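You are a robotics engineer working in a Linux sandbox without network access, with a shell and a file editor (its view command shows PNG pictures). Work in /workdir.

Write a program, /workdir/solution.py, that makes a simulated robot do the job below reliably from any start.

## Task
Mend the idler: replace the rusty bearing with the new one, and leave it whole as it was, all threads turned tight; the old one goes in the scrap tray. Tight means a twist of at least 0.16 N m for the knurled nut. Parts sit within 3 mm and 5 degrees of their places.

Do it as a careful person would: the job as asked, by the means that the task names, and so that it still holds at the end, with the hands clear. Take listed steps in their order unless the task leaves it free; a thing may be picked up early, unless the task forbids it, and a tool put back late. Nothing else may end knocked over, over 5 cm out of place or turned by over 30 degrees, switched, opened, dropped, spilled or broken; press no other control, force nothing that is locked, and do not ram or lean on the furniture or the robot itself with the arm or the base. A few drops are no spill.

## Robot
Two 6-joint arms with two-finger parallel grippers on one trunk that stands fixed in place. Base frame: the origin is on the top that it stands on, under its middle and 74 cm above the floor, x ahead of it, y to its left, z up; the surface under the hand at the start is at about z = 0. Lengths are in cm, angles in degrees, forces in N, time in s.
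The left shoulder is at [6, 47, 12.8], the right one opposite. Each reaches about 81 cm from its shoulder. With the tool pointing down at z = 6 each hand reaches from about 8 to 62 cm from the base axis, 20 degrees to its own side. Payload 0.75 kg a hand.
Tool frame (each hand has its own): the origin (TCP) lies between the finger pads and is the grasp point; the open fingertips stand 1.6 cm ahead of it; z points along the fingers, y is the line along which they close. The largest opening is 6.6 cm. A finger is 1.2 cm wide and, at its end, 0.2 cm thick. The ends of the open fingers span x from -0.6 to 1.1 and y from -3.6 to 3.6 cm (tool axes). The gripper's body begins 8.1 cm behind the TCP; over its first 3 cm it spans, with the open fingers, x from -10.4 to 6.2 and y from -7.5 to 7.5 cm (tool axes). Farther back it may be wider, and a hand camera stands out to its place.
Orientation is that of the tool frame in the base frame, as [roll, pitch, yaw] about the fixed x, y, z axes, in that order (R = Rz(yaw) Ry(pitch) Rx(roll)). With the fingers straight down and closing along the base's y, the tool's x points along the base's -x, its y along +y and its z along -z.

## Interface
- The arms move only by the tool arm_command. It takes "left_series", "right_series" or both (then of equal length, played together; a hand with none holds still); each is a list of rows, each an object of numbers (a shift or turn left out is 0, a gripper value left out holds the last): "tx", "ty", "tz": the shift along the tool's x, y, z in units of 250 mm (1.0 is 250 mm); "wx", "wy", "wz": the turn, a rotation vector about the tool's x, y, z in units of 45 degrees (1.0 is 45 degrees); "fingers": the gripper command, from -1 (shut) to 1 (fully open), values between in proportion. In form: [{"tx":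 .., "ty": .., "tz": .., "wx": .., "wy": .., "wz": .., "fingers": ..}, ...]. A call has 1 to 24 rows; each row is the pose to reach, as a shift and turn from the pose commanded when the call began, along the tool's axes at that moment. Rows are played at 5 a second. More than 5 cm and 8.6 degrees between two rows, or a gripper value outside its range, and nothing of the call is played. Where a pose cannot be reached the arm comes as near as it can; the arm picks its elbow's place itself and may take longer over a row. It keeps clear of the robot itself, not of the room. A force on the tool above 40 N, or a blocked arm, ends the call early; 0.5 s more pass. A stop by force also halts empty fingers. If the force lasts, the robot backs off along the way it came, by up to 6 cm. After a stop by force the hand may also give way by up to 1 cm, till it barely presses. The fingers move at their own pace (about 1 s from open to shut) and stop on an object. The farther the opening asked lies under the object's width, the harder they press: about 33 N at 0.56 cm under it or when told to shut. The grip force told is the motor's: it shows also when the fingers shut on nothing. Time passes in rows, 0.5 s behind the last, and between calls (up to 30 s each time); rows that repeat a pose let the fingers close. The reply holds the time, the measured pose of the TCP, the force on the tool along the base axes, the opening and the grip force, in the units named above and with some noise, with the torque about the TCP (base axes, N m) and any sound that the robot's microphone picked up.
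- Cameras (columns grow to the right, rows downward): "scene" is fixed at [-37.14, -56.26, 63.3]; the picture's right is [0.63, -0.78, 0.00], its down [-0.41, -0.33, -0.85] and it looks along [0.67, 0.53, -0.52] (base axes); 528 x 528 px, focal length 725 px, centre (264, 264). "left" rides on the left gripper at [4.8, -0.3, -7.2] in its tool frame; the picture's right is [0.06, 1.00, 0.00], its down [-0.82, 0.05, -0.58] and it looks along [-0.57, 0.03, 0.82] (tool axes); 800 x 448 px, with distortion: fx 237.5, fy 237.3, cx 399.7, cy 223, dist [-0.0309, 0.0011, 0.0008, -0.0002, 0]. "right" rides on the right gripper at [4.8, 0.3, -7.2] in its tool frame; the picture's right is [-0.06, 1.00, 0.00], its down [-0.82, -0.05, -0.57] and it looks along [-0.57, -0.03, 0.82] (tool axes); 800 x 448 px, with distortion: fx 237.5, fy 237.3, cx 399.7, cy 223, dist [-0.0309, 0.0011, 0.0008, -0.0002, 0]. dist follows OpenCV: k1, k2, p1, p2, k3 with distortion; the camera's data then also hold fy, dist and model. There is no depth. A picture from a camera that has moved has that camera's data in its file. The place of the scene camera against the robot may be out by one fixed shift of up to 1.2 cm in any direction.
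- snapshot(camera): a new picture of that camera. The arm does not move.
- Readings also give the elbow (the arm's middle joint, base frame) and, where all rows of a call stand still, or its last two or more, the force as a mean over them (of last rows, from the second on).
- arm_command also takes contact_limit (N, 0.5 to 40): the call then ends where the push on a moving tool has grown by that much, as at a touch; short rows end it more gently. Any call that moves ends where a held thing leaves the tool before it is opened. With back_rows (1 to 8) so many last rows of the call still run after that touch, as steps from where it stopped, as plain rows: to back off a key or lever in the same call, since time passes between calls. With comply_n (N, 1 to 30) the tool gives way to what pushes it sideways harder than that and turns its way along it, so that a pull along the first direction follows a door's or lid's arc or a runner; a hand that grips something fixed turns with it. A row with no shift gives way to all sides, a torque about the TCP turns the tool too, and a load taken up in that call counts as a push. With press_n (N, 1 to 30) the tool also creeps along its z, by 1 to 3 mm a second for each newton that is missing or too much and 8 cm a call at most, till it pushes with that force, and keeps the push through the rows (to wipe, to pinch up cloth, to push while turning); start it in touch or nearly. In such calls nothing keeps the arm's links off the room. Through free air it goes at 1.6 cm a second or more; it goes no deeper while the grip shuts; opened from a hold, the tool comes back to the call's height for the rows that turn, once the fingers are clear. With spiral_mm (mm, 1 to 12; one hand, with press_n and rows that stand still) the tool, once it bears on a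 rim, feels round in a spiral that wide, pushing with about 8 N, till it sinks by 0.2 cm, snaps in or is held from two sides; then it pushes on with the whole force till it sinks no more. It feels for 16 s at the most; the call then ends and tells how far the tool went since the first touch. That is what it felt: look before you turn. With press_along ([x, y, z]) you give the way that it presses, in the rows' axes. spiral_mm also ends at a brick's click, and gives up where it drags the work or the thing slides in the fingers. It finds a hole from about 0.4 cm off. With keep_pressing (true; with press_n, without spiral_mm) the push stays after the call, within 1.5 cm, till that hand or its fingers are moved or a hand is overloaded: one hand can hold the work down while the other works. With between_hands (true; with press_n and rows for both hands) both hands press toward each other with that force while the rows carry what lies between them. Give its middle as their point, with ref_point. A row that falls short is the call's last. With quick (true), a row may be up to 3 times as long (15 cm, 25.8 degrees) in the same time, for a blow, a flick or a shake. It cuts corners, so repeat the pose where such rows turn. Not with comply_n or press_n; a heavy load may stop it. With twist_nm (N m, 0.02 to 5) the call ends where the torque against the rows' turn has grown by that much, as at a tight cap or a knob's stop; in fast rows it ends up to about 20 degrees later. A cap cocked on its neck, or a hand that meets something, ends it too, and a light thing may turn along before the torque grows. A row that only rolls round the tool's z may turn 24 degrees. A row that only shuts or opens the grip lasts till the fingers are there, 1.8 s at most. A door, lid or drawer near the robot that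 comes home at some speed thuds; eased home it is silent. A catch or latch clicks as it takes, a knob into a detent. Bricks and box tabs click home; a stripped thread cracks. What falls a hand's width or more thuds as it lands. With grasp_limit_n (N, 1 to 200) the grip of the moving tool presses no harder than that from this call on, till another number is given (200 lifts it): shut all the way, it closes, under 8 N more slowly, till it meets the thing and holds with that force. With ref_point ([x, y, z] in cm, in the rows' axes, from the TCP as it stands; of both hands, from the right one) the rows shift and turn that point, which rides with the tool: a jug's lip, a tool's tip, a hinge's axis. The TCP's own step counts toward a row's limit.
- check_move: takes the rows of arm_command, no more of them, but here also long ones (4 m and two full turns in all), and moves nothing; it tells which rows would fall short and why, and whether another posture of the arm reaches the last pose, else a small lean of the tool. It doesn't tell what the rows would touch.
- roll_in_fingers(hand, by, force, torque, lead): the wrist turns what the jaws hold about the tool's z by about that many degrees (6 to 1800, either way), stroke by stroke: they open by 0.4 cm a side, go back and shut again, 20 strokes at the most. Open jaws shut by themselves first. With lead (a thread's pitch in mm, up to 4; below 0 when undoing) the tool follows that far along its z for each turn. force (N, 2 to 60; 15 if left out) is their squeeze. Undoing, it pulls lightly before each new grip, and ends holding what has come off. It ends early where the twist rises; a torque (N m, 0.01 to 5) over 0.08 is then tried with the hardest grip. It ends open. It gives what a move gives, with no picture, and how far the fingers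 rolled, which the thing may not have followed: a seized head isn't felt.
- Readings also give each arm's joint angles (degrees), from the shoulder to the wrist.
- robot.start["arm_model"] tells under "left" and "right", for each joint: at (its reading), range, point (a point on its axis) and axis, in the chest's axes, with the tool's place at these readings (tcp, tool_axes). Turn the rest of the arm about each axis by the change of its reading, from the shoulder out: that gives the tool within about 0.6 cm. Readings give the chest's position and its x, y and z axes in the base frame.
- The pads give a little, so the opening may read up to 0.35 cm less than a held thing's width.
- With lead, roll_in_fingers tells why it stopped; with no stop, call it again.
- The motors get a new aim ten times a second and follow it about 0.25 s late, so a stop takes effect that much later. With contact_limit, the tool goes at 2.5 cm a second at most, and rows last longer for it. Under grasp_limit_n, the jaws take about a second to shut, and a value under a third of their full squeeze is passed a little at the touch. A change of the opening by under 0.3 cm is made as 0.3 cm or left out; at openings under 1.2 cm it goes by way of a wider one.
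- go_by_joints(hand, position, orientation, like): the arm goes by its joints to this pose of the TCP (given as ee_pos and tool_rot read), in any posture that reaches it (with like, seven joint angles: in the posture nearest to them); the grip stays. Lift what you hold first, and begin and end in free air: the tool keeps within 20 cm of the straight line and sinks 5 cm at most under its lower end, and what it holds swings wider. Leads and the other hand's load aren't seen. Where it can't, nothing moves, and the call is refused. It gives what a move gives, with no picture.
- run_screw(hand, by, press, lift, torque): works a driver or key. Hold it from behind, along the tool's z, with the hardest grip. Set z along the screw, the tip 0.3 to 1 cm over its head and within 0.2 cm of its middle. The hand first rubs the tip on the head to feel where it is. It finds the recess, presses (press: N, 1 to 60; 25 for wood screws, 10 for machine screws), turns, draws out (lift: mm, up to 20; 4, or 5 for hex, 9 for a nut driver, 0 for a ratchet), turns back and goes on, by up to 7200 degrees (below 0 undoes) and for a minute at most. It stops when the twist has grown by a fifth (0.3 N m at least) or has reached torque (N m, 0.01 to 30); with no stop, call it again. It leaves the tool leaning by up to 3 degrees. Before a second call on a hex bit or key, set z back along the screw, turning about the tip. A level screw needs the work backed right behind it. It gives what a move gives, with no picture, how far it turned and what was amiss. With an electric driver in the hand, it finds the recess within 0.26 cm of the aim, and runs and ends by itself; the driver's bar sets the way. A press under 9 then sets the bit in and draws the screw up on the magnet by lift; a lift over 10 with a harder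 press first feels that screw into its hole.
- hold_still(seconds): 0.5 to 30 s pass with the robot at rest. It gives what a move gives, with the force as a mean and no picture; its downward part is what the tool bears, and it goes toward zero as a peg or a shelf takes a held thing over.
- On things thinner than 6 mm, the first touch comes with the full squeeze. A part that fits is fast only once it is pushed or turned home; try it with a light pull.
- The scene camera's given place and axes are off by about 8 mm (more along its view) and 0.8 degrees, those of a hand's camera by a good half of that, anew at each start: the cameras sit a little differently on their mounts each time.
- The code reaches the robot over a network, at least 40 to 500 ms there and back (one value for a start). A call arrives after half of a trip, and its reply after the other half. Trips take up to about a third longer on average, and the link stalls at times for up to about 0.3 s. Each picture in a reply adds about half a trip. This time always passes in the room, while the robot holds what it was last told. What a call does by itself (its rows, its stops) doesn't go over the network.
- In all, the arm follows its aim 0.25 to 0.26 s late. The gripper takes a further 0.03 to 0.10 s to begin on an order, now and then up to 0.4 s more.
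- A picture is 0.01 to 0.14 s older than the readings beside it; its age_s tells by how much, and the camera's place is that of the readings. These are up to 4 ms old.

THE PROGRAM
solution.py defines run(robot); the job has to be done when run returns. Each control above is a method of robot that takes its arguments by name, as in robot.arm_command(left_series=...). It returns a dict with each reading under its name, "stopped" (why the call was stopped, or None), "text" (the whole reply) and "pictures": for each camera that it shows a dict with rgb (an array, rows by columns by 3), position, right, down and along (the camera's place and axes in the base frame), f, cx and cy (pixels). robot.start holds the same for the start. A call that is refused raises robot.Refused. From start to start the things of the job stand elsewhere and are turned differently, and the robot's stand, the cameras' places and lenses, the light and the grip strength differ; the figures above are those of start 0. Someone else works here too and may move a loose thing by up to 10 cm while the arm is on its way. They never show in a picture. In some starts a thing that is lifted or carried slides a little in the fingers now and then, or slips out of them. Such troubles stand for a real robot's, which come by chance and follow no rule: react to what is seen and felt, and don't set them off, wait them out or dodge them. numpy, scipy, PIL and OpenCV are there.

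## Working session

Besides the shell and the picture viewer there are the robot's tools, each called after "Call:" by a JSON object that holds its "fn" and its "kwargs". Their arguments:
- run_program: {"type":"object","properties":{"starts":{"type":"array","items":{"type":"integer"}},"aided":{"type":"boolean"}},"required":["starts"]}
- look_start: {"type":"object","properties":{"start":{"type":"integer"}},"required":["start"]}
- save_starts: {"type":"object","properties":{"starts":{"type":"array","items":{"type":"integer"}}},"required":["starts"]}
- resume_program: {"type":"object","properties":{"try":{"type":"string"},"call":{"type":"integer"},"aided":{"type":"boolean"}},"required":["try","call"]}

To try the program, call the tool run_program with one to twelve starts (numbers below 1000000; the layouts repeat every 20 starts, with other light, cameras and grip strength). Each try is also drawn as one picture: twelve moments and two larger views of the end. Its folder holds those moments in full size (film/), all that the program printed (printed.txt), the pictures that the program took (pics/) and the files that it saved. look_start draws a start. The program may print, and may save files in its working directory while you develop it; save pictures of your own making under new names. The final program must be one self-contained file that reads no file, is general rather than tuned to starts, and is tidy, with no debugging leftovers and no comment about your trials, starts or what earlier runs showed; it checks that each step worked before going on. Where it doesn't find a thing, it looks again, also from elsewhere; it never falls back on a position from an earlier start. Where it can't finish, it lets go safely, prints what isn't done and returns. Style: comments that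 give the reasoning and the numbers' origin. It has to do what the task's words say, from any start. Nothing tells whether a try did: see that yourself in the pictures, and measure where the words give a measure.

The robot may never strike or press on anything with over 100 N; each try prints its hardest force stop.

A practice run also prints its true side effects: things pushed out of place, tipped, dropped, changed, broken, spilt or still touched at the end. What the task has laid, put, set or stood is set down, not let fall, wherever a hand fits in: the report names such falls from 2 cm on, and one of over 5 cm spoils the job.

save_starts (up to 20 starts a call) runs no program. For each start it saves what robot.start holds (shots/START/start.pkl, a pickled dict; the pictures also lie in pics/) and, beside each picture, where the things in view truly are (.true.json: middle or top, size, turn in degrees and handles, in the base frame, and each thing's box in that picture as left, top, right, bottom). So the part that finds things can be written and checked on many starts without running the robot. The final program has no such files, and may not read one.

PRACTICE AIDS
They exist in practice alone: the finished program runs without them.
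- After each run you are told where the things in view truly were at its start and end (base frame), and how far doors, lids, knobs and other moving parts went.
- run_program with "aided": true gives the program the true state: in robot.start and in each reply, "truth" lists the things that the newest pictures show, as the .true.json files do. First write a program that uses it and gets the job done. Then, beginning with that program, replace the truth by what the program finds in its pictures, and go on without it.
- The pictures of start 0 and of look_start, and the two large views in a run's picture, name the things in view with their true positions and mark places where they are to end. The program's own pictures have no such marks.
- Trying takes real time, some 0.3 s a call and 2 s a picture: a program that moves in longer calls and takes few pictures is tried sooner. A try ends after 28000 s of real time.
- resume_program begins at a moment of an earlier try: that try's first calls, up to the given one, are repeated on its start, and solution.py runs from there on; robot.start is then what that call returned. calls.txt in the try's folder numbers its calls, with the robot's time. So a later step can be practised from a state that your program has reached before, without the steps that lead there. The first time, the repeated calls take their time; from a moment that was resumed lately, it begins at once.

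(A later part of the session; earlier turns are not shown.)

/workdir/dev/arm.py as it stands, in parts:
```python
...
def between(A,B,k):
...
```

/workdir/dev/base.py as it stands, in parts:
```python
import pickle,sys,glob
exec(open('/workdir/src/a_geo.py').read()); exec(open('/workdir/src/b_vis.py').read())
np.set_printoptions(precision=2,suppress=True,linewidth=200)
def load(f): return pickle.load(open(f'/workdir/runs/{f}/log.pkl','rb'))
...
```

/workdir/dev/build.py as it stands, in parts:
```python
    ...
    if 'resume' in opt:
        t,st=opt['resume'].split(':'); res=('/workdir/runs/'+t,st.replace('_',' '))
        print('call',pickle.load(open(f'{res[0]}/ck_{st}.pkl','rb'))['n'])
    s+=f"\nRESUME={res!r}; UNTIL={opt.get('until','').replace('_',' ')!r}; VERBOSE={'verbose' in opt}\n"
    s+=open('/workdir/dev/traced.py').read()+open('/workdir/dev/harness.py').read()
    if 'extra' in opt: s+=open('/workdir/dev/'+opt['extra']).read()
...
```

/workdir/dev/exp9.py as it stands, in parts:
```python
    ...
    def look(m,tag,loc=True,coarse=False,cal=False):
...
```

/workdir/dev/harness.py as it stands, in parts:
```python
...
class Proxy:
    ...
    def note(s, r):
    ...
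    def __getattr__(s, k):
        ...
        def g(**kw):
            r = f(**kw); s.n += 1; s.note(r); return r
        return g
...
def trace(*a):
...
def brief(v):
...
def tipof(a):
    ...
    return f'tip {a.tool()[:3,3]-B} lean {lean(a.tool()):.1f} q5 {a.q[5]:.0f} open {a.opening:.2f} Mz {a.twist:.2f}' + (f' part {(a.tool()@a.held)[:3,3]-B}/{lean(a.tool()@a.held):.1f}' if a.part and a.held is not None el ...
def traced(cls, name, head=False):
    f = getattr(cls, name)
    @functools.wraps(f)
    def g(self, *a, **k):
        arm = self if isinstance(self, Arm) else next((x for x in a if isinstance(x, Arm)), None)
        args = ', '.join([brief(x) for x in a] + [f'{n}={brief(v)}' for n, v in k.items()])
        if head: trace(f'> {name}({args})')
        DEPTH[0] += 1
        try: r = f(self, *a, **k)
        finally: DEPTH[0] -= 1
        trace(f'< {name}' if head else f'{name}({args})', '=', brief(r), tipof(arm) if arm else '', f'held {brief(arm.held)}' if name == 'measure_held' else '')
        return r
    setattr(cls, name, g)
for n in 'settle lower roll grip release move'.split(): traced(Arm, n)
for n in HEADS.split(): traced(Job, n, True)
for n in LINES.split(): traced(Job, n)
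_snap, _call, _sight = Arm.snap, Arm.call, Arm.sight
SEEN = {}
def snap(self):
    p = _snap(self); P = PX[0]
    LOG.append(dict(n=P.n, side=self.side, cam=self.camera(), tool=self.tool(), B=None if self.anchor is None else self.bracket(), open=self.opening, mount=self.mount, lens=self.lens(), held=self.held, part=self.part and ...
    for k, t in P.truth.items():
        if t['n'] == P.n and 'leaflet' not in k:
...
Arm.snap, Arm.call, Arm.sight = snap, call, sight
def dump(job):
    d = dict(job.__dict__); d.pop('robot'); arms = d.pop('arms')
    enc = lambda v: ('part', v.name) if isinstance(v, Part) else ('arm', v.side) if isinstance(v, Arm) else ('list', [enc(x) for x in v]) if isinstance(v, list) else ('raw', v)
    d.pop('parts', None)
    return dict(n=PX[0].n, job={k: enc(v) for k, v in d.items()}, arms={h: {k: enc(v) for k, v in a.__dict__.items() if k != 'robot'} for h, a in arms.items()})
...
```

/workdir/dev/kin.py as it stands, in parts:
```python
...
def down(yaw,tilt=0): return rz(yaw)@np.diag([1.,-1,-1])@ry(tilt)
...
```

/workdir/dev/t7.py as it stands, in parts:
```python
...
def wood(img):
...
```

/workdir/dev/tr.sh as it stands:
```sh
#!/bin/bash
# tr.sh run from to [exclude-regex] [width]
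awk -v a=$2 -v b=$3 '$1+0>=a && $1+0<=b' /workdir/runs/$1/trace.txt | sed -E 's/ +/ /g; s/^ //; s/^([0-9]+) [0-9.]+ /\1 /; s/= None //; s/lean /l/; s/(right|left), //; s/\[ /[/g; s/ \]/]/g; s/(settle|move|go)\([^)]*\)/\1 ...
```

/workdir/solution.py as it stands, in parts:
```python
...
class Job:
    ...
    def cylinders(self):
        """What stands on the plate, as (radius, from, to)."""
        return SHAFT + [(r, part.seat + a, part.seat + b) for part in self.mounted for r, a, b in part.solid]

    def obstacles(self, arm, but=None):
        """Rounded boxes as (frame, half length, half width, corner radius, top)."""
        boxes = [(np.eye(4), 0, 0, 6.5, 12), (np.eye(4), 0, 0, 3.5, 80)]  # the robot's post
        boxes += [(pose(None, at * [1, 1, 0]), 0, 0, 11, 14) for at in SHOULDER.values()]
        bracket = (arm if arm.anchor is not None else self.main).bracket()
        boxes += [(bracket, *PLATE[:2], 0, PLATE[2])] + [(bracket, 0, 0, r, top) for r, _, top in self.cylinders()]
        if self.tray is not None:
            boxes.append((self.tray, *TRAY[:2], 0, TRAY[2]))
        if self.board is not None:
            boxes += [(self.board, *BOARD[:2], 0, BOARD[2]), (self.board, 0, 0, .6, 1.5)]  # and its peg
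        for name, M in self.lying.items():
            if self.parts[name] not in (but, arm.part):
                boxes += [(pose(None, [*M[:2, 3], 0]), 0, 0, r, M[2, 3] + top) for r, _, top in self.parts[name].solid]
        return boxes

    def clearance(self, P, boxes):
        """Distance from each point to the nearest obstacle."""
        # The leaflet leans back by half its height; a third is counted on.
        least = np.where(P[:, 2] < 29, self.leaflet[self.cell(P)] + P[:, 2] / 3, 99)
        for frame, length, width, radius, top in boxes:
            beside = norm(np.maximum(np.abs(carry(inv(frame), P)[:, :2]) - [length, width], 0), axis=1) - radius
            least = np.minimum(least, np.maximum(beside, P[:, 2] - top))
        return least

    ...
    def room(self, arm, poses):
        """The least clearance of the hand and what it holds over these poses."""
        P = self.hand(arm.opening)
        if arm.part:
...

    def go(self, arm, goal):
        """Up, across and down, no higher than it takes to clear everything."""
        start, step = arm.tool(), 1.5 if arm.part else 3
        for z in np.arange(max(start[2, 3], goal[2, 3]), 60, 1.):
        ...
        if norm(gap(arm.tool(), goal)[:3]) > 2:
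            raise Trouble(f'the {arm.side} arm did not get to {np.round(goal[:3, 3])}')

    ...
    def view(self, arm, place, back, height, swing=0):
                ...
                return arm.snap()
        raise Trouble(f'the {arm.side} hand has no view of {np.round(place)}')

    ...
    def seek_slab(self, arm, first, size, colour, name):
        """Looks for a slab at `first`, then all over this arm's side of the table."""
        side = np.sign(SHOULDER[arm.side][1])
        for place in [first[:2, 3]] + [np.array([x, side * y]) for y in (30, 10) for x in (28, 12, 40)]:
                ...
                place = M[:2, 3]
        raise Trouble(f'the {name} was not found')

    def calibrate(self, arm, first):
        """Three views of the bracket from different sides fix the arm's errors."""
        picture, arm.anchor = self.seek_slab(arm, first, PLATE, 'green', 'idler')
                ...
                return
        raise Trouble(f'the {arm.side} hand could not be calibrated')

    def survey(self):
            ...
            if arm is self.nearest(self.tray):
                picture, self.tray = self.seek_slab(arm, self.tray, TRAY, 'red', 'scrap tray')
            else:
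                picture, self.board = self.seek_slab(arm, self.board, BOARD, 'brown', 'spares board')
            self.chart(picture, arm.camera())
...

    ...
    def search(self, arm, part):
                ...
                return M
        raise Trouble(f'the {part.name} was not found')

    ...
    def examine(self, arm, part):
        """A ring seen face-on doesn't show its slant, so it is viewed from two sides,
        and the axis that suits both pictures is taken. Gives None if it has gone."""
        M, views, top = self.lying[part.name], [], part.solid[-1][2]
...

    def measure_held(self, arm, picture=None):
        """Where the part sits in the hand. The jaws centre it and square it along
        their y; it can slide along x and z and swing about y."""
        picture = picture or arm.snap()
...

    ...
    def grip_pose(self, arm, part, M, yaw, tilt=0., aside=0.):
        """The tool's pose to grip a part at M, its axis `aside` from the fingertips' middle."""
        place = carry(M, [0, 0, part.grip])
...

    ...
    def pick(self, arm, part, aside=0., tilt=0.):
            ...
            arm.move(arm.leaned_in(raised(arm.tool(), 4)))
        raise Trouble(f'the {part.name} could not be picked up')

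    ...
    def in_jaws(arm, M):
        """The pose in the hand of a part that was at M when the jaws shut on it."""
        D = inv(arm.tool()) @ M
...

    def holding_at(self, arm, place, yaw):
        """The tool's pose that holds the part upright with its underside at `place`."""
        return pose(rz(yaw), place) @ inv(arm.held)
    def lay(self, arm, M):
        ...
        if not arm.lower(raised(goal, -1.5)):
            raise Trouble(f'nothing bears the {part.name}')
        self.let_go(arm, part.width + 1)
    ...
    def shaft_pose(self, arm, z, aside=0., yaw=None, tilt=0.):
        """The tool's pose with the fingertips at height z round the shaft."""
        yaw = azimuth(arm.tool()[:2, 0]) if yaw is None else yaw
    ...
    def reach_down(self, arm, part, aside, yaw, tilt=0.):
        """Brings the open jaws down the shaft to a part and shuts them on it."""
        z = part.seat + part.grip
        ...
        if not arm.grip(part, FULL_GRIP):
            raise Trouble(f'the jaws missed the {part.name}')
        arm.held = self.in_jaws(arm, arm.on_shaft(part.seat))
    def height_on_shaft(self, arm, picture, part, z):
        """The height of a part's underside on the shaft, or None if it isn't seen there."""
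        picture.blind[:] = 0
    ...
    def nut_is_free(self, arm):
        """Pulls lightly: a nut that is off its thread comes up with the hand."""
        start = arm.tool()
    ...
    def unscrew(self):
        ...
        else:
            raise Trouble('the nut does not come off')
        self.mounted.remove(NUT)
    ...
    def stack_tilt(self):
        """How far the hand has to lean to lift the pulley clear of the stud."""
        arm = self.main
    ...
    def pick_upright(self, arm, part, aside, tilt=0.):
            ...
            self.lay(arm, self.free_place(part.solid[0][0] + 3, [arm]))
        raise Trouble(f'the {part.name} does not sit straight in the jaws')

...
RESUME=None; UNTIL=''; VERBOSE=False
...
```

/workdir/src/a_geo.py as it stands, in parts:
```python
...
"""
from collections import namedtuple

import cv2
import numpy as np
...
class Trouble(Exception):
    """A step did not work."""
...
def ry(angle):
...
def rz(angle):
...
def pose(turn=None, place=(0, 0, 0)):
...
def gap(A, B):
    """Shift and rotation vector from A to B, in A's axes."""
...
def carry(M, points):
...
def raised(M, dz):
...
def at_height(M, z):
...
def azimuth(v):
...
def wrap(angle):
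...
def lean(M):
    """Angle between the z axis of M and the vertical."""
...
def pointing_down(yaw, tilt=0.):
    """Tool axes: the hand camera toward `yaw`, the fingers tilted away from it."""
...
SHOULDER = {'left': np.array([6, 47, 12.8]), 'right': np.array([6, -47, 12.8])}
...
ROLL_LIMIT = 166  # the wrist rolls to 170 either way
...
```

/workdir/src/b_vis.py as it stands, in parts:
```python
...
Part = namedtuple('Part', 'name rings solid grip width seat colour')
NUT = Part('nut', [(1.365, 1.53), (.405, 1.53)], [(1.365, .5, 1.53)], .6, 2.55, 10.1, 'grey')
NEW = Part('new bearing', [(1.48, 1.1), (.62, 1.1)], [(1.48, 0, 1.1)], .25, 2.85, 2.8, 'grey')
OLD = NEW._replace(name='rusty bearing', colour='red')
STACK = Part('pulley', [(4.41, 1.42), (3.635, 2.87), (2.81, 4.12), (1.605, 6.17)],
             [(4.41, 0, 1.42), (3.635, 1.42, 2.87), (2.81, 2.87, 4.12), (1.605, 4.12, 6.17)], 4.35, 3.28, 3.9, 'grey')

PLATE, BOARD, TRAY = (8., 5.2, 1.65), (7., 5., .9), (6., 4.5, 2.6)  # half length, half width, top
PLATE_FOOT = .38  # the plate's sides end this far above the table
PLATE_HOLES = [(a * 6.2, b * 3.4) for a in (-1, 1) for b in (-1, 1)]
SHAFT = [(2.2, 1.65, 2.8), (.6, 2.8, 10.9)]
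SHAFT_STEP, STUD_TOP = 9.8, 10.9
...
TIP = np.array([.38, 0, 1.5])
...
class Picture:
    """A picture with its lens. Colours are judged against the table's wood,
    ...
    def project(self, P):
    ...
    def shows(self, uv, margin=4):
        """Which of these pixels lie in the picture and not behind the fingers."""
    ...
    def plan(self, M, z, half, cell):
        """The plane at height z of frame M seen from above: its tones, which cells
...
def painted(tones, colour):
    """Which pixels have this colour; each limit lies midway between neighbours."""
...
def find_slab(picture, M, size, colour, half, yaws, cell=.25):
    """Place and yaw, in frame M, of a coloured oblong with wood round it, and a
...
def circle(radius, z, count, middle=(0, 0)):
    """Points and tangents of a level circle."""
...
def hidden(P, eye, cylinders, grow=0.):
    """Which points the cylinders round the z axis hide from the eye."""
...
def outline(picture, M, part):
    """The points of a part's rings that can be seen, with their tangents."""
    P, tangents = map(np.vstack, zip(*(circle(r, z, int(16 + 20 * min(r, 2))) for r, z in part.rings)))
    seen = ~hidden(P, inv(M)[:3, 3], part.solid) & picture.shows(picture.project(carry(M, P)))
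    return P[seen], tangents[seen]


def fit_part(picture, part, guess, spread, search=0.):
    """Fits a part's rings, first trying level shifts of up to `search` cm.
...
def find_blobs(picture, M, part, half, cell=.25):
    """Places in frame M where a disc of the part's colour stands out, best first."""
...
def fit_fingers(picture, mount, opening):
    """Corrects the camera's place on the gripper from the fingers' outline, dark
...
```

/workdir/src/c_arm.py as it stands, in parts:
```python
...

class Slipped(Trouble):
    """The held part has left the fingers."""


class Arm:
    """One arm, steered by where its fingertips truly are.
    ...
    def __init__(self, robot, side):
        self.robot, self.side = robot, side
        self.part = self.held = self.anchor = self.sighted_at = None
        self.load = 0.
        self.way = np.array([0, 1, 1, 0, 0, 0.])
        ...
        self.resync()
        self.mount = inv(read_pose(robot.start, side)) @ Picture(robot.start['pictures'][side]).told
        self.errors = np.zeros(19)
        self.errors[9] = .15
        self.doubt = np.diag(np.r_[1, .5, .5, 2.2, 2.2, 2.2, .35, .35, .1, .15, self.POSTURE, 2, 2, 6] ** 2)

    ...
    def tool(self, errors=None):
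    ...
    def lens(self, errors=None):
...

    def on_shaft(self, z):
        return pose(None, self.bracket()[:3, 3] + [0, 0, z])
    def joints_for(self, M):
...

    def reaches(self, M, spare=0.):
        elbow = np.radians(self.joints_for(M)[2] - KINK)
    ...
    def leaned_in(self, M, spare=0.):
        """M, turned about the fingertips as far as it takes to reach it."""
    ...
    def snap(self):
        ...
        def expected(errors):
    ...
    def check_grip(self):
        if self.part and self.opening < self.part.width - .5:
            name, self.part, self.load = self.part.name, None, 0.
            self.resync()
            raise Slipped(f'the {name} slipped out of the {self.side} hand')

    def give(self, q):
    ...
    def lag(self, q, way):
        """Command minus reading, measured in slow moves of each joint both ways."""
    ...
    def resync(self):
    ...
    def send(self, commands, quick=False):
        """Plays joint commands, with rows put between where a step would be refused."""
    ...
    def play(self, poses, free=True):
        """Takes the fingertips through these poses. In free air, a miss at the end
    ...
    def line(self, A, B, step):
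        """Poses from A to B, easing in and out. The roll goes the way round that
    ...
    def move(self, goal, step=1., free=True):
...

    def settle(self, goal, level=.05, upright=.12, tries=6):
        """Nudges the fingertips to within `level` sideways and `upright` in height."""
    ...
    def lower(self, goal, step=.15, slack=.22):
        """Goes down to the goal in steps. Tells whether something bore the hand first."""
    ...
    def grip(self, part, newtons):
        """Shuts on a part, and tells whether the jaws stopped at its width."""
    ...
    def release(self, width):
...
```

```bash
cd /workdir && dev/tr.sh 017_start2 464 560 "settle|sighted|< regrip|TRUE (flan|scrap|spares)|grip\(nut, 18|roll\(-3" 125 | sed 's/measure_held(right)/mh/' | head -70
```

```text
464 TRUE knurled nut [19.1, -6.0, 12.2] 1 18.0
464 measure_held(pic) = True tip [0.17 0.3 12.01] l1.1 q5 -159 open 2.50 Mz -0.06 part [-0.02 0.07 11.42]/0.3 held [-0.31 -0.
471 TRUE knurled nut [19.2, -6.1, 12.2] 2 18.0
471 measure_held(pic) = True tip [0.32 0.26 11.97] l1.6 q5 -159 open 2.50 Mz -0.01 part [0.13 0.02 11.37]/0.6 held [-0.32 -0.
477 < hover tip [0.19 0.16 11.8] l1.3 q5 -159 open 2.50 Mz 0.00 part [-0. -0.08 11.21]/0.2 
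483 lower([19.87 -6.29 10.69]/1.3, 0.10, 0.15) = True tip [0.19 0.22 11.42] l1.4 q5 -159 open 2.50 Mz 0.03 part [-0. -0.02 10
484 roll(332, 15, twist_nm=0.12) = 324.27 tip [0.01 0.31 11.23] l1.3 q5 166 open 2.46 Mz 0.02 part [-0.01 -0. 10.64]/0.9 
486 nut_is_free(right) = False tip [0.03 0.29 11.26] l1.3 q5 166 open 2.46 Mz -0.03 part [0.01 -0.03 10.67]/1.0 
491 TRUE knurled nut [19.1, -6.1, 11.5] 0 51.0
491 height_on_shaft(pic, nut, 10.75) = 10.73 tip [0.27 0.36 11.26] l1.0 q5 -166 open 3.97 Mz -0.03 
494 roll(332, 20, twist_nm=0.10) = 331.01 tip [0. 0.24 11.16] l0.9 q5 165 open 2.53 Mz 0.04 part [-0.01 -0.08 10.65]/0.9 
497 TRUE knurled nut [19.1, -6.1, 11.4] 0 86.0
497 height_on_shaft(pic, nut, 10.62) = 10.62 tip [0.09 0.34 11.16] l0.6 q5 -165 open 4.03 Mz -0.08 
502 roll(332, 20, twist_nm=0.10) = 331.26 tip [0.02 0.35 11.09] l0.5 q5 165 open 2.50 Mz 0.05 part [-0. 0.01 10.57]/0.4 
505 TRUE knurled nut [19.1, -6.1, 11.3] 0 120.0
505 height_on_shaft(pic, nut, 10.50) = 10.52 tip [0.13 0.33 11.07] l0.6 q5 -166 open 4.00 Mz -0.08 
513 roll(332, 20, twist_nm=0.10) = 331.51 tip [0.05 0.35 11.] l0.5 q5 166 open 2.56 Mz 0.03 part [0.03 0.01 10.45]/0.1 
516 TRUE knurled nut [19.1, -6.1, 11.2] 0 151.0
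516 height_on_shaft(pic, nut, 10.41) = 10.40 tip [0.29 0.26 11.01] l0.6 q5 -165 open 3.97 Mz 0.00 
521 roll(332, 20, twist_nm=0.10) = 331.36 tip [0.03 0.28 11.] l0.8 q5 165 open 2.59 Mz 0.06 part [0.01 0.08 10.38]/0.6 
524 TRUE knurled nut [19.1, -6.1, 11.0] 0 -176.0
524 height_on_shaft(pic, nut, 10.29) = 10.27 tip [0.16 0.32 10.95] l0.8 q5 -166 open 4.00 Mz -0.04 
526 roll(332, 14, twist_nm=0.10) = 331.15 tip [0.06 0.36 10.92] l0.7 q5 165 open 2.62 Mz 0.06 part [0.03 -0.01 10.24]/0.4 
529 TRUE knurled nut [19.1, -6.1, 10.9] 0 -145.0
529 height_on_shaft(pic, nut, 10.16) = 10.19 tip [0.03 0.35 10.91] l0.9 q5 -166 open 4.03 Mz -0.05 
532 STOPPED stopped in row 15 (right hand): the torque grew by the amount asked; the commanded pose is now the measured one F
532 roll(332, 14, twist_nm=0.10) = 204.80 tip [-0.35 -0.23 10.89] l0.8 q5 39 open 2.50 Mz -0.19 part [-0.14 -0.1 10.17]/1.6 S
534 roll(-58.16) = -58.32 tip [-0.04 -0.41 10.9] l0.8 q5 -20 open 4.00 Mz -0.02 
535 TRUE knurled nut [19.1, -6.1, 10.9] 0 34.0
535 height_on_shaft(pic, nut, 10.10) = 10.08 tip [-0.06 -0.45 10.89] l0.8 q5 -20 open 4.00 Mz -0.02 
542 grip(nut, 200) = True tip [-0.03 -0.04 10.61] l0.3 q5 -20 open 2.56 Mz 0.03 part [-0.05 0.21 9.89]/1.0 
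543 roll(4, 2) = 3.15 tip [-0.03 -0.04 10.61] l0.2 q5 -17 open 2.56 Mz 0.21 part [-0.03 -0. 10.08]/0.2 
544 roll(4, 2) = 3.70 tip [-0.03 -0.04 10.61] l0.2 q5 -14 open 2.56 Mz 0.30 part [-0.03 -0. 10.08]/0.2 
545 roll(4, 2) = 3.83 tip [-0.02 -0.05 10.6] l0.1 q5 -10 open 2.56 Mz 0.32 part [-0.02 -0.01 10.07]/0.1 
547 < let_go tip [-0.09 -0.14 10.58] l0.3 q5 -10 open 4.48 Mz -0.04 
548 move tip [-0.23 -0.32 13.21] l0.5 q5 -11 open 4.48 Mz -0.09 
550 go tip [10.81 -40.39 24.04] l0.7 q5 -0 open 4.48 Mz 0.04 
```

```bash
cd /workdir && mkdir -p tmp/old && cp src/*.py tmp/old/ && python3 - <<'E'
import re
def sub(f,a,b,n=1):
    s=open(f).read(); assert s.count(a)>=1,(f,a); open(f,'w').write(s.replace(a,b) if n==0 else s.replace(a,b,n))
B='src/b_vis.py'; C='src/c_arm.py'; A='src/a_geo.py'
sub(A,"from collections import namedtuple\n","from collections import namedtuple\nfrom itertools import product\n")
sub(B,"""NUT = Part('nut', [(1.365, 1.53), (.405, 1.53)], [(1.365, .5, 1.53)], .6, 2.55, 10.1, 'grey')
NEW = Part('new bearing', [(1.48, 1.1), (.62, 1.1)], [(1.48, 0, 1.1)], .25, 2.85, 2.8, 'grey')
OLD = NEW._replace(name='rusty bearing', colour='red')
STACK = Part('pulley', [(4.41, 1.42), (3.635, 2.87), (2.81, 4.12), (1.605, 6.17)],
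             [(4.41, 0, 1.42), (3.635, 1.42, 2.87), (2.81, 2.87, 4.12), (1.605, 4.12, 6.17)], 4.35, 3.28, 3.9, 'grey')
""","""NUT = Part('nut', ((1.365, 1.53), (.405, 1.53)), ((1.365, .5, 1.53),), .6, 2.55, 10.1, 'grey')
NEW = Part('new bearing', ((1.48, 1.1), (.62, 1.1)), ((1.48, 0, 1.1),), .25, 2.85, 2.8, 'grey')
OLD = NEW._replace(name='rusty bearing', colour='red')
# The pulley's hub is as wide as the washer above it, so one grip takes both, with the bush between.
STACK = Part('pulley', ((4.41, 1.42), (3.635, 2.87), (2.81, 4.12), (1.605, 6.17)),
             ((4.41, 0, 1.42), (3.635, 1.42, 2.87), (2.81, 2.87, 4.12), (1.605, 4.12, 6.17)), 4.35, 3.28, 3.9, 'grey')
""")
sub(B,"""    \"\"\"The points of a part's rings that can be seen, with their tangents.\"\"\"
    P, tangents = map(np.vstack, zip(*(circle(r, z, int(16 + 20 * min(r, 2))) for r, z in part.rings)))
    seen = ~hidden(P, inv(M)[:3, 3], part.solid) & picture.shows(picture.project(carry(M, P)))
    return P[seen], tangents[seen]
""","""    \"\"\"The points of a part's rings that can be seen, with their tangents. Rings seen
    nearly edge-on are left out, as any straight edge would fit them.\"\"\"
    P, tangents = map(np.vstack, zip(*(circle(r, z, int(16 + 20 * min(r, 2))) for r, z in part.rings)))
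    eye = inv(M)[:3, 3]
    seen = (~hidden(P, eye, part.solid) & picture.shows(picture.project(carry(M, P)))
            & (eye[2] - P[:, 2] > .35 * norm(eye - P, axis=1)))
    return P[seen], tangents[seen]
""")
sub(C,'''class Slipped(Trouble):
    """The held part has left the fingers."""


''','')
sub(C,"self.part = self.held = self.anchor = self.sighted_at = None\n","""self.part = self.held = None  # what the jaws hold, and its pose in the hand
        self.lost = None  # a part that has slipped out and is yet to be traced
        self.anchor = self.sighted_at = None
""")
sub(C,"""        if self.part and self.opening < self.part.width - .5:
            name, self.part, self.load = self.part.name, None, 0.
            self.resync()
            raise Slipped(f'the {name} slipped out of the {self.side} hand')
""","""        if self.part and self.opening < self.part.width - .5:
            self.lost, self.part, self.load = self.part, None, 0.
            raise Trouble(f'the {self.lost.name} slipped out of the {self.side} hand')
""")
sub(C,"""    def on_shaft(self, z):""","""    def expect_bracket(self, M):
        \"\"\"Starts afresh from a rough pose of the bracket.\"\"\"
        self.anchor = M
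        self.errors[16:] = self.doubt[16:] = self.doubt[:, 16:] = 0
        self.doubt[16:, 16:] = np.diag([2., 2, 6]) ** 2

    def on_shaft(self, z):""")
sub(C,"self.POSTURE, 2, 2, 6] ** 2)","self.POSTURE, 0, 0, 0] ** 2)")
sub(C,"""    def reaches(self, M, spare=0.):""","""    def distance(self, place):
        return norm(SHOULDER[self.side][:2] - place[:2])

    def reaches(self, M, spare=0.):""")
E
cat > src/d_job.py <<'E'


# ----------------------------------------------------------------- the bench

class Bench:
    """What lies where on the table, and how the hands look at it and move over it."""
    CELL, EXTENT = .5, 70  # the map of the table, centred on the robot

    def __init__(self, robot):
        self.arms = [Arm(robot, side) for side in SHOULDER]
        self.mounted = {part: part.seat for part in (OLD, STACK, NUT)}  # on the shaft, with their heights
        self.lying = {}  # loose parts, with their last known poses
        cells = int(2 * self.EXTENT / self.CELL) + 1
        self.wood, self.paper = np.zeros((2, cells, cells), bool)
        self.leaflet = np.full((cells, cells), 99.)  # distance from the leaflet, below 0 behind it
        # The scene camera is a few cm out, which is enough to tell the hands where to look.
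        scene = Picture(robot.start['pictures']['scene'])
        idler, self.tray, self.board = (self.spot_slab(scene, scene.told, (25, 0), *slab, 50)[0]
                                        for slab in ((PLATE, 'green'), (TRAY, 'red'), (BOARD, 'brown')))
        self.main, self.helper = self.by_distance(idler)
        self.main.expect_bracket(idler)

    def by_distance(self, M):
        return sorted(self.arms, key=lambda arm: arm.distance(M[:3, 3]))

    def in_reach(self, arm, M):
        """Within 61 cm of its shoulder a hand gets to the table leaning by 11 degrees at most."""
        return arm.distance(M[:3, 3]) < 61 or arm is self.by_distance(M)[0]

    # Keeping clear

    def cell(self, P):
        index = np.round((np.asarray(P)[..., :2] + self.EXTENT) / self.CELL).astype(int).clip(0, len(self.wood) - 1)
        return index[..., 1], index[..., 0]

    def chart(self, picture, camera):
        """Adds a picture to the map. The leaflet is a large pale patch where no view shows wood."""
        tones, seen, _ = picture.plan(inv(camera), 0, self.EXTENT, self.CELL)
        self.wood |= seen & painted(tones, 'wood')
        self.paper |= seen & painted(tones, 'grey') & (tones[0] > -.3)
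        card = cv2.morphologyEx(np.uint8(self.paper & ~self.wood), cv2.MORPH_CLOSE, np.ones((9, 9)))
        card = cv2.morphologyEx(card, cv2.MORPH_OPEN, np.ones((21, 21))) > 0
        if card.any():
            self.leaflet = (distance_transform_edt(~card) - distance_transform_edt(card)) * self.CELL

    def cylinders(self):
        """What stands on the plate, as (radius, from, to)."""
        return SHAFT + [(r, z + a, z + b) for part, z in self.mounted.items() for r, a, b in part.solid]

    def obstacles(self, but=None):
        """Rounded boxes as (frame, half length, half width, corner radius, top)."""
        bracket = self.main.bracket()
        boxes = [(np.eye(4), 0, 0, 6.5, 12), (np.eye(4), 0, 0, 3.5, 80)]  # the robot's post
        boxes += [(pose(None, at * [1, 1, 0]), 0, 0, 11, 14) for at in SHOULDER.values()]
        boxes += [(bracket, *PLATE[:2], 0, PLATE[2])] + [(bracket, 0, 0, r, top) for r, _, top in self.cylinders()]
        boxes += [(self.tray, *TRAY[:2], 0, TRAY[2]), (self.board, *BOARD[:2], 0, BOARD[2]), (self.board, 0, 0, *PEG)]
        for part, M in self.lying.items():
            if part is not but:
                boxes += [(pose(None, [*M[:2, 3], 0]), 0, 0, r, M[2, 3] + top) for r, _, top in part.solid]
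        return boxes

    def clearance(self, P, boxes):
        """Distance from each point to the nearest obstacle."""
        # The leaflet, 27 cm high, leans back by half its height; a third is counted on.
        least = np.where(P[:, 2] < 29, self.leaflet[self.cell(P)] + P[:, 2] / 3, 99)
        for frame, length, width, radius, top in boxes:
            beside = norm(np.maximum(np.abs(carry(inv(frame), P)[:, :2]) - [length, width], 0), axis=1) - radius
            least = np.minimum(least, np.maximum(beside, P[:, 2] - top))
        return least

    @staticmethod
    def hand(opening):
        """Points on the hand, from the fingertips: fingers, rail and the housings at both sides."""
        half = [(x, opening / 2 + out, z) for z, out, wide in ((0, .2, .5), (-1.5, 1, .9), (-3, 1.7, 1.4), (-6, 3.4, 2.2))
                for x in (-wide, wide)]
        half += [(x, y, -9.6) for x in (-3, 0, 3) for y in (2.5, 5, 7.5)]
        half += [(x, y, z) for x, z in ((-10.8, -9.6), (-8.5, -9.6), (-6, -9.6), (4, -7.5), (6, -7.5)) for y in (.8, 2.4)]
        return np.vstack([half, np.multiply(half, [1, -1, 1])])

    def room(self, arm, poses):
        """The least clearance of the hand and what it holds over these poses."""
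        P = self.hand(arm.opening)
        if arm.part:
            P = np.vstack([P] + [carry(arm.held, circle(k * arm.part.solid[0][0], 0, 10)[0]) for k in (.3, 1)])
        return self.clearance(np.vstack([carry(M, P) for M in poses]), self.obstacles()).min()

    def go(self, arm, goal):
        """Up, across and down, no higher than it takes to clear everything."""
        start, step = arm.tool(), 1.5 if arm.part else 3
        for z in np.arange(max(start[2, 3], goal[2, 3]), 60, 1.):
            ends = [arm.leaned_in(at_height(M, z), -.4) for M in (start, goal)]
            if self.room(arm, arm.line(*ends, 1.5)) > 1 or z > 26:
                break
        stops = [start] + [M for M, end in zip(ends, (start, goal)) if z - end[2, 3] > .5] + [goal]
        arm.play([M for A, B in zip(stops, stops[1:]) for M in arm.line(A, B, step)])
        if norm(gap(arm.tool(), goal)[:3]) > .8 and not arm.stopped:
            arm.move(goal)
        if norm(gap(arm.tool(), goal)[:3]) > 2:
            raise Trouble(f'the {arm.side} arm did not get to {np.round(goal[:3, 3])}')

    def rest(self, arm):
        goal = pose(pointing_down(180), [30, SHOULDER[arm.side][1], 24])
        if norm(gap(arm.tool(), goal)[:3]) > 2:
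            self.go(arm, goal)

    def free_place(self, radius, arms, spared=None):
        """A patch of bare wood of this radius, near the idler, that these arms reach upright."""
        bare = cv2.morphologyEx(np.uint8(self.wood), cv2.MORPH_CLOSE, np.ones((7, 7)))  # knots are wood too
        P = np.array([[x, y, 0.] for x in range(50) for y in range(-45, 45)])
        boxes = [(*box[:4], 99) for box in self.obstacles()] + ([] if spared is None else [(spared, 0, 0, 4, 99)])
        room = np.minimum(distance_transform_edt(bare)[self.cell(P)] * self.CELL, self.clearance(P, boxes))
        from_shaft = norm(P - self.main.bracket()[:3, 3], axis=1)
        cost = 10 * np.maximum(radius - room, 0) + np.maximum(radius + 3 - room, 0) + np.abs(from_shaft - 17) / 4
        for arm in arms:
            reach = norm(P[:, :2] - SHOULDER[arm.side][:2], axis=1)
            limit = 54 if arm is self.main else 59
            cost += 5 * np.maximum(reach - limit, 0) + np.maximum(reach - 46, 0) / 3 + np.maximum(28 - reach, 0)
        return pose(None, P[cost.argmin()])

    # Looking

    def view(self, arm, place, back, height, swing=0):
        """Takes a picture from `back` beside a place and `height` above the table,
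        or from as near to that as the arm reaches and the hand has room."""
        for rise, turn in product(range(0, 30, 3), (0, 35, -35)):
            yaw = arm.heading(place) + swing + turn
            for out in range(back, back + 40):
                # The fingers leave the picture free up to 25 degrees ahead of the tool's axis.
                axes = pointing_down(yaw, max(0, azimuth([height + rise, out]) - 18))
                goal = pose(axes, [*place[:2], height + rise] + rz(yaw) @ [out, 0, 0] - axes @ arm.lens()[:3, 3])
                if arm.reaches(goal, 2.5):
                    break
            if arm.reaches(goal, 2.5) and self.room(arm, [goal]) > 1.5:
                self.go(arm, goal)
                return arm.snap()
        raise Trouble(f'the {arm.side} hand has no view of {np.round(place)}')

    def sight(self, arm, moved=.03, picture=None):
        """Corrects the arm's pose against the bracket, and tells whether that was seen."""
        cylinders = self.cylinders()
        if arm.part is STACK:
            z = (arm.tool() @ arm.held)[2, 3]
            cylinders += [(r, z + a, z + b) for r, a, b in STACK.solid]
        return arm.sight(picture or arm.snap(), cylinders, moved)

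    def sight_widely(self, arm, picture):
        """The same, where the bracket may be some cm from where it is expected."""
        M = inv(arm.camera()) @ arm.bracket()
        return arm.sight(picture, self.cylinders(), 0., M @ find_slab(picture, M, PLATE, 'green', 14, range(-8, 9, 2))[0])

    @staticmethod
    def spot_slab(picture, camera, near, size, colour, half):
        """Pose and score of the plate, the board or the tray within `half` of a place."""
        around, cell = pose(None, [*near[:2], 0]), .5 if half > 30 else .3
        M, _ = find_slab(picture, inv(camera) @ around, size, colour, half, range(0, 180, 12), cell)
        fine, score = find_slab(picture, inv(camera) @ around @ M, size, colour, 13, range(-8, 9, 2))
        return around @ M @ fine, score

    def seek_slab(self, arm, first, size, colour, name):
        """Looks for a slab at `first`, then all over this arm's side of the table.
        One that is seen in full scores over 0.5, other things under 0.3."""
        side = np.sign(SHOULDER[arm.side][1])
        for place in [first[:2, 3]] + [np.array([x, side * y]) for y in (30, 10) for x in (28, 12, 40)]:
            for _ in range(2):
                if arm.distance(place) > (85 if size is PLATE else 66):
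                    break
                picture = self.view(arm, place, 9, 32)
                M, score = self.spot_slab(picture, arm.camera(), place, size, colour, 30)
                if score > .35 and norm(M[:2, 3] - place) < 7:
                    return picture, M
                if score < .2:
                    break
                place = M[:2, 3]
        raise Trouble(f'the {name} was not found')

    def find_bracket(self, arm):
        picture, M = self.seek_slab(arm, self.main.bracket(), PLATE, 'green', 'idler')
        arm.expect_bracket(M)
        return picture

    def calibrate(self, arm):
        """Three views of the bracket from different sides fix the arm's errors."""
        picture, good, mount = self.find_bracket(arm), 0, None
        for swing in (None, 40, -40, 0, 20, -20):
            if swing is not None:
                picture = self.view(arm, arm.bracket()[:3, 3], 9, 26, swing)
            if mount is None:
                mount = fit_fingers(picture, arm.mount, arm.opening)
            if mount is not None:
                arm.mount = mount
                if self.sight_widely(arm, picture):
                    good += 1
                    if good > 1:
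                        self.chart(picture, arm.camera())
            if good == 3:
                return
        raise Trouble(f'the {arm.side} hand could not be calibrated')

    def survey(self):
        """Calibrates both arms, finds the tray and the spare, and maps the table."""
        at_tray, at_board = self.by_distance(self.tray)
        for arm in self.helper, self.main:
            self.calibrate(arm)
            if arm is self.helper:
                self.main.expect_bracket(arm.bracket())
            if arm is at_tray:
                picture, self.tray = self.seek_slab(arm, self.tray, TRAY, 'red', 'scrap tray')
            else:
                picture, self.board = self.seek_slab(arm, self.board, BOARD, 'brown', 'spares board')
            self.chart(picture, arm.camera())
            self.chart(self.view(arm, np.array([16, SHOULDER[arm.side][1] / 3]), 6, 34), arm.camera())
            if arm is at_board:
                self.search(arm, NEW, self.board[:3, 3])
            self.rest(arm)
        self.main, self.helper = sorted(self.arms, key=lambda arm: arm.distance(arm.bracket()[:3, 3]))

    def spot(self, picture, camera, part, near, half):
        """The pose of a part that lies within `half` of a place, flat or propped up, or None."""
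        around, top, fits = pose(None, [*near[:2], .4]), part.solid[-1][2], []
        axes = [np.eye(3)] + [rz(yaw) @ ry(30) for yaw in range(0, 360, 90) if part is not STACK]
        slant = 1 if part is STACK else 15
        others = [M[:3, 3] for other, M in self.lying.items() if other is not part]
        for blob in find_blobs(picture, inv(camera) @ around, part, half):
            place = carry(around, blob)
            if self.leaflet[self.cell(place)] < -2 or any(norm(place - other) < 2 for other in others):
                continue
            for axis in axes:
                guess = pose(axis, place + [0, 0, top]) @ pose(None, [0, 0, -top])
                M, share = fit_part(picture, part, inv(camera) @ guess, (1, 1, .5, slant, slant, .01), .6)
                if -1.2 < (camera @ M)[2, 3] < 2.2 and lean(camera @ M) < 50:
                    fits.append((share - lean(camera @ M) / 500, camera @ M))
        share, M = max(fits, key=lambda fit: fit[0], default=(0, None))
        # The pulley's steps are all one grey, so fewer of its edges show.
        return M if share > (.4 if part is STACK else .65) else None

    def search(self, arm, part, near):
        """Looks for a part at a place from three sides, then in two rings around that."""
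        looks = [(near, 24, 0), (near, 20, 50), (near, 20, -50)]
        looks += [(near + rz(yaw) @ [reach, 0, 0], 24, 0) for reach in (12, 24) for yaw in range(0, 360, 60)]
        for place, height, swing in looks:
            if 18 < arm.distance(place) < 72 and norm(place[:2]) > 6 and self.leaflet[self.cell(place)] > -3:
                M = self.spot(self.view(arm, place, 6, height, swing), arm.camera(), part, place, 16)
                if M is not None:
                    self.lying[part] = M
                    return M
        raise Trouble(f'the {part.name} was not found')

    @staticmethod
    def refit(picture, camera, part, M, search):
        """Fits a part whose axis is known. Gives its pose and the share of its edges found."""
        M, share = fit_part(picture, part, inv(camera) @ M, (1, 1, .4, .3, .3, .01), search)
        return camera @ M, share

    def examine(self, arm, part, M):
        """A ring seen face-on doesn't show its slant, so it is viewed from two sides,
        and the axis that suits both pictures is taken. Gives None if it has gone."""
        to_face = pose(None, [0, 0, part.solid[-1][2]])
        face = (M @ to_face)[:3, 3]
        views = [(self.view(arm, face, 7, 13, swing), arm.camera()) for swing in (-45, 45)]
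        guesses = [pose(axis, face) @ inv(to_face) for axis in [np.eye(3)] + [rz(a) @ ry(30) for a in range(0, 360, 90)]]
        options = guesses[:1] + [camera @ fit_part(picture, part, inv(camera) @ guess, (1, 1, .5, 15, 15, .01), .8)[0]
                                 for picture, camera in views for guess in guesses]
        scores = []
        for k, option in enumerate(options):
            fits = [self.refit(*view, part, option, .8) for view in views]
            scores.append((np.mean([share for _, share in fits]) + .06 * (k == 0), k, fits[-1][0]))  # flat if in doubt
        share, _, M = max(scores)
        return M if share > .55 else None

    @staticmethod
    def measure_held(arm, picture=None):
        """Where the part sits in the hand. The jaws centre it and square it along
        their y; it can slide along x and z and swing about y."""
        picture = picture or arm.snap()
        picture.blind[:] = 0  # its top is in front of the fingers
        M, share = fit_part(picture, arm.part, inv(arm.lens()) @ arm.held, (.5, .05, .4, .7, 6, .01), .5)
        if share > .35:
            arm.held = arm.lens() @ M
        return share > .35

    @staticmethod
    def height_on_shaft(arm, picture, part, guesses):
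        """The height of a part's underside on the shaft, or None if it isn't seen there."""
        picture.blind[:] = 0
        fits = [fit_part(picture, part, inv(arm.camera()) @ arm.on_shaft(z), (.04, .04, .3, .5, .5, .01)) for z in guesses]
        M, share = max(fits, key=lambda fit: fit[1])
        return (arm.camera() @ M)[2, 3] if share > .4 else None


# ------------------------------------------------------------------- the job

class Job(Bench):
    """Each step works from whatever state it finds, so after a mishap it is simply run again."""
    FULL_GRIP = 200  # lifts the limit on the grip, which leaves about 33 N
    STACK_WEIGHT = 3.6  # N
    OVER_NUT = 13  # fingertips at this height pass over the whole idler
    STROKE, PITCH = 2 * ROLL_LIMIT, .125  # of the wrist, and of the stud's M8 thread
    TIGHT, TIGHT_ENOUGH = .28, .24  # N m as read: the 0.16 asked, up to 0.07 of the wrist's friction, and a margin

    # Picking up and setting down

    @staticmethod
    def grip_pose(part, M, yaw, tilt, aside):
        """The tool's pose to grip a part at M, its axis `aside` from the fingertips' middle."""
        place = carry(M, [0, 0, part.grip if lean(M) < 8 else part.solid[0][2] / 2 - .05])
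        return pose(pointing_down(yaw, tilt), place + rz(yaw) @ [aside, 0, 0])

    @staticmethod
    def in_jaws(arm, M):
        """The pose in the hand of a part that was at M when the jaws shut on it."""
        D = inv(arm.tool()) @ M
        return pose(np.diag([1., -1, -1]) @ ry(azimuth([-D[2, 2], D[0, 2]])), D[:3, 3] * [1, 0, 1])

    @staticmethod
    def holding_at(arm, place, yaw):
        """The tool's pose that holds the part upright with its underside at `place`."""
        return pose(rz(yaw), place) @ inv(arm.held)

    def best_yaw(self, arm, part, poses, opening):
        """Of these tool poses the one with most room, and then with the least roll. Where
        the hand has to lean to reach, the line that the jaws close along should stay level."""
        boxes, P = self.obstacles(part), self.hand(opening)

        def worth(M):
            room, roll = self.clearance(carry(M, P), boxes), abs(arm.joints_for(M)[5])
            return (np.minimum(room, 2.5).mean() * 8 + min(room.min(), 1.5)
                    - roll / 150 - 9 * (roll > 150) - lean(M) / 5 - 20 * abs(M[2, 1]))

        return max((arm.leaned_in(M, 1.5) for M in poses), key=worth)

    def pick(self, arm, part, aside=0., tilt=0.):
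        """One attempt to pick up a loose part. It may get moved, so it is looked at
        again at each stage of the way down."""
        opening = part.width + 1.6
        arm.release(opening)
        M = self.search(arm, part, self.lying[part][:3, 3])
        if not self.in_reach(arm, M):
            return
        if part is not STACK:
            M = self.examine(arm, part, M)
            if M is None:
                return
        self.lying[part] = M
        yaws = arm.heading(M[:3, 3]) + (np.zeros(1) if tilt else np.arange(-150, 151, 15))
        if lean(M) > 8:  # it leans on something: close along the line it rocks on
            yaws = azimuth(M[:2, 2]) + np.array([0, 180])
        grasp = self.best_yaw(arm, part, [self.grip_pose(part, M, yaw, tilt, aside) for yaw in yaws], opening)
        offset = grasp[:3, 3] - M[:3, 3]
        self.go(arm, arm.leaned_in(raised(grasp, 5)))
        for height in (5, 2.4, 0, 0):
            if height < 5:
                goal = arm.leaned_in(raised(grasp, height))
                arm.move(goal, .6)
                arm.settle(goal, *((.15, .3) if height else (.07, .12)))
            M, share = self.refit(arm.snap(), arm.camera(), part, M, .8 if height else .3)
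            grasp = pose(grasp[:3, :3], M[:3, 3] + offset)
            if share < .35 or (height == 0 and norm(gap(arm.tool(), grasp)[:3]) < .17):
                break
        if share >= .35 and arm.grip(part, self.FULL_GRIP):
            arm.held, arm.load = self.in_jaws(arm, M), self.STACK_WEIGHT * (part is STACK)
            del self.lying[part]
            arm.rise(2, .5)
            if not self.measure_held(arm):
                self.lay(arm, M)
        else:
            arm.release(opening)
            arm.rise(4)

    def take(self, arm, part, aside=0., tilt=0.):
        """Gets a loose part into this hand, by way of the other if it lies out of reach."""
        other, = set(self.arms) - {arm}
        for _ in range(7):
            if arm.part is part:
                return
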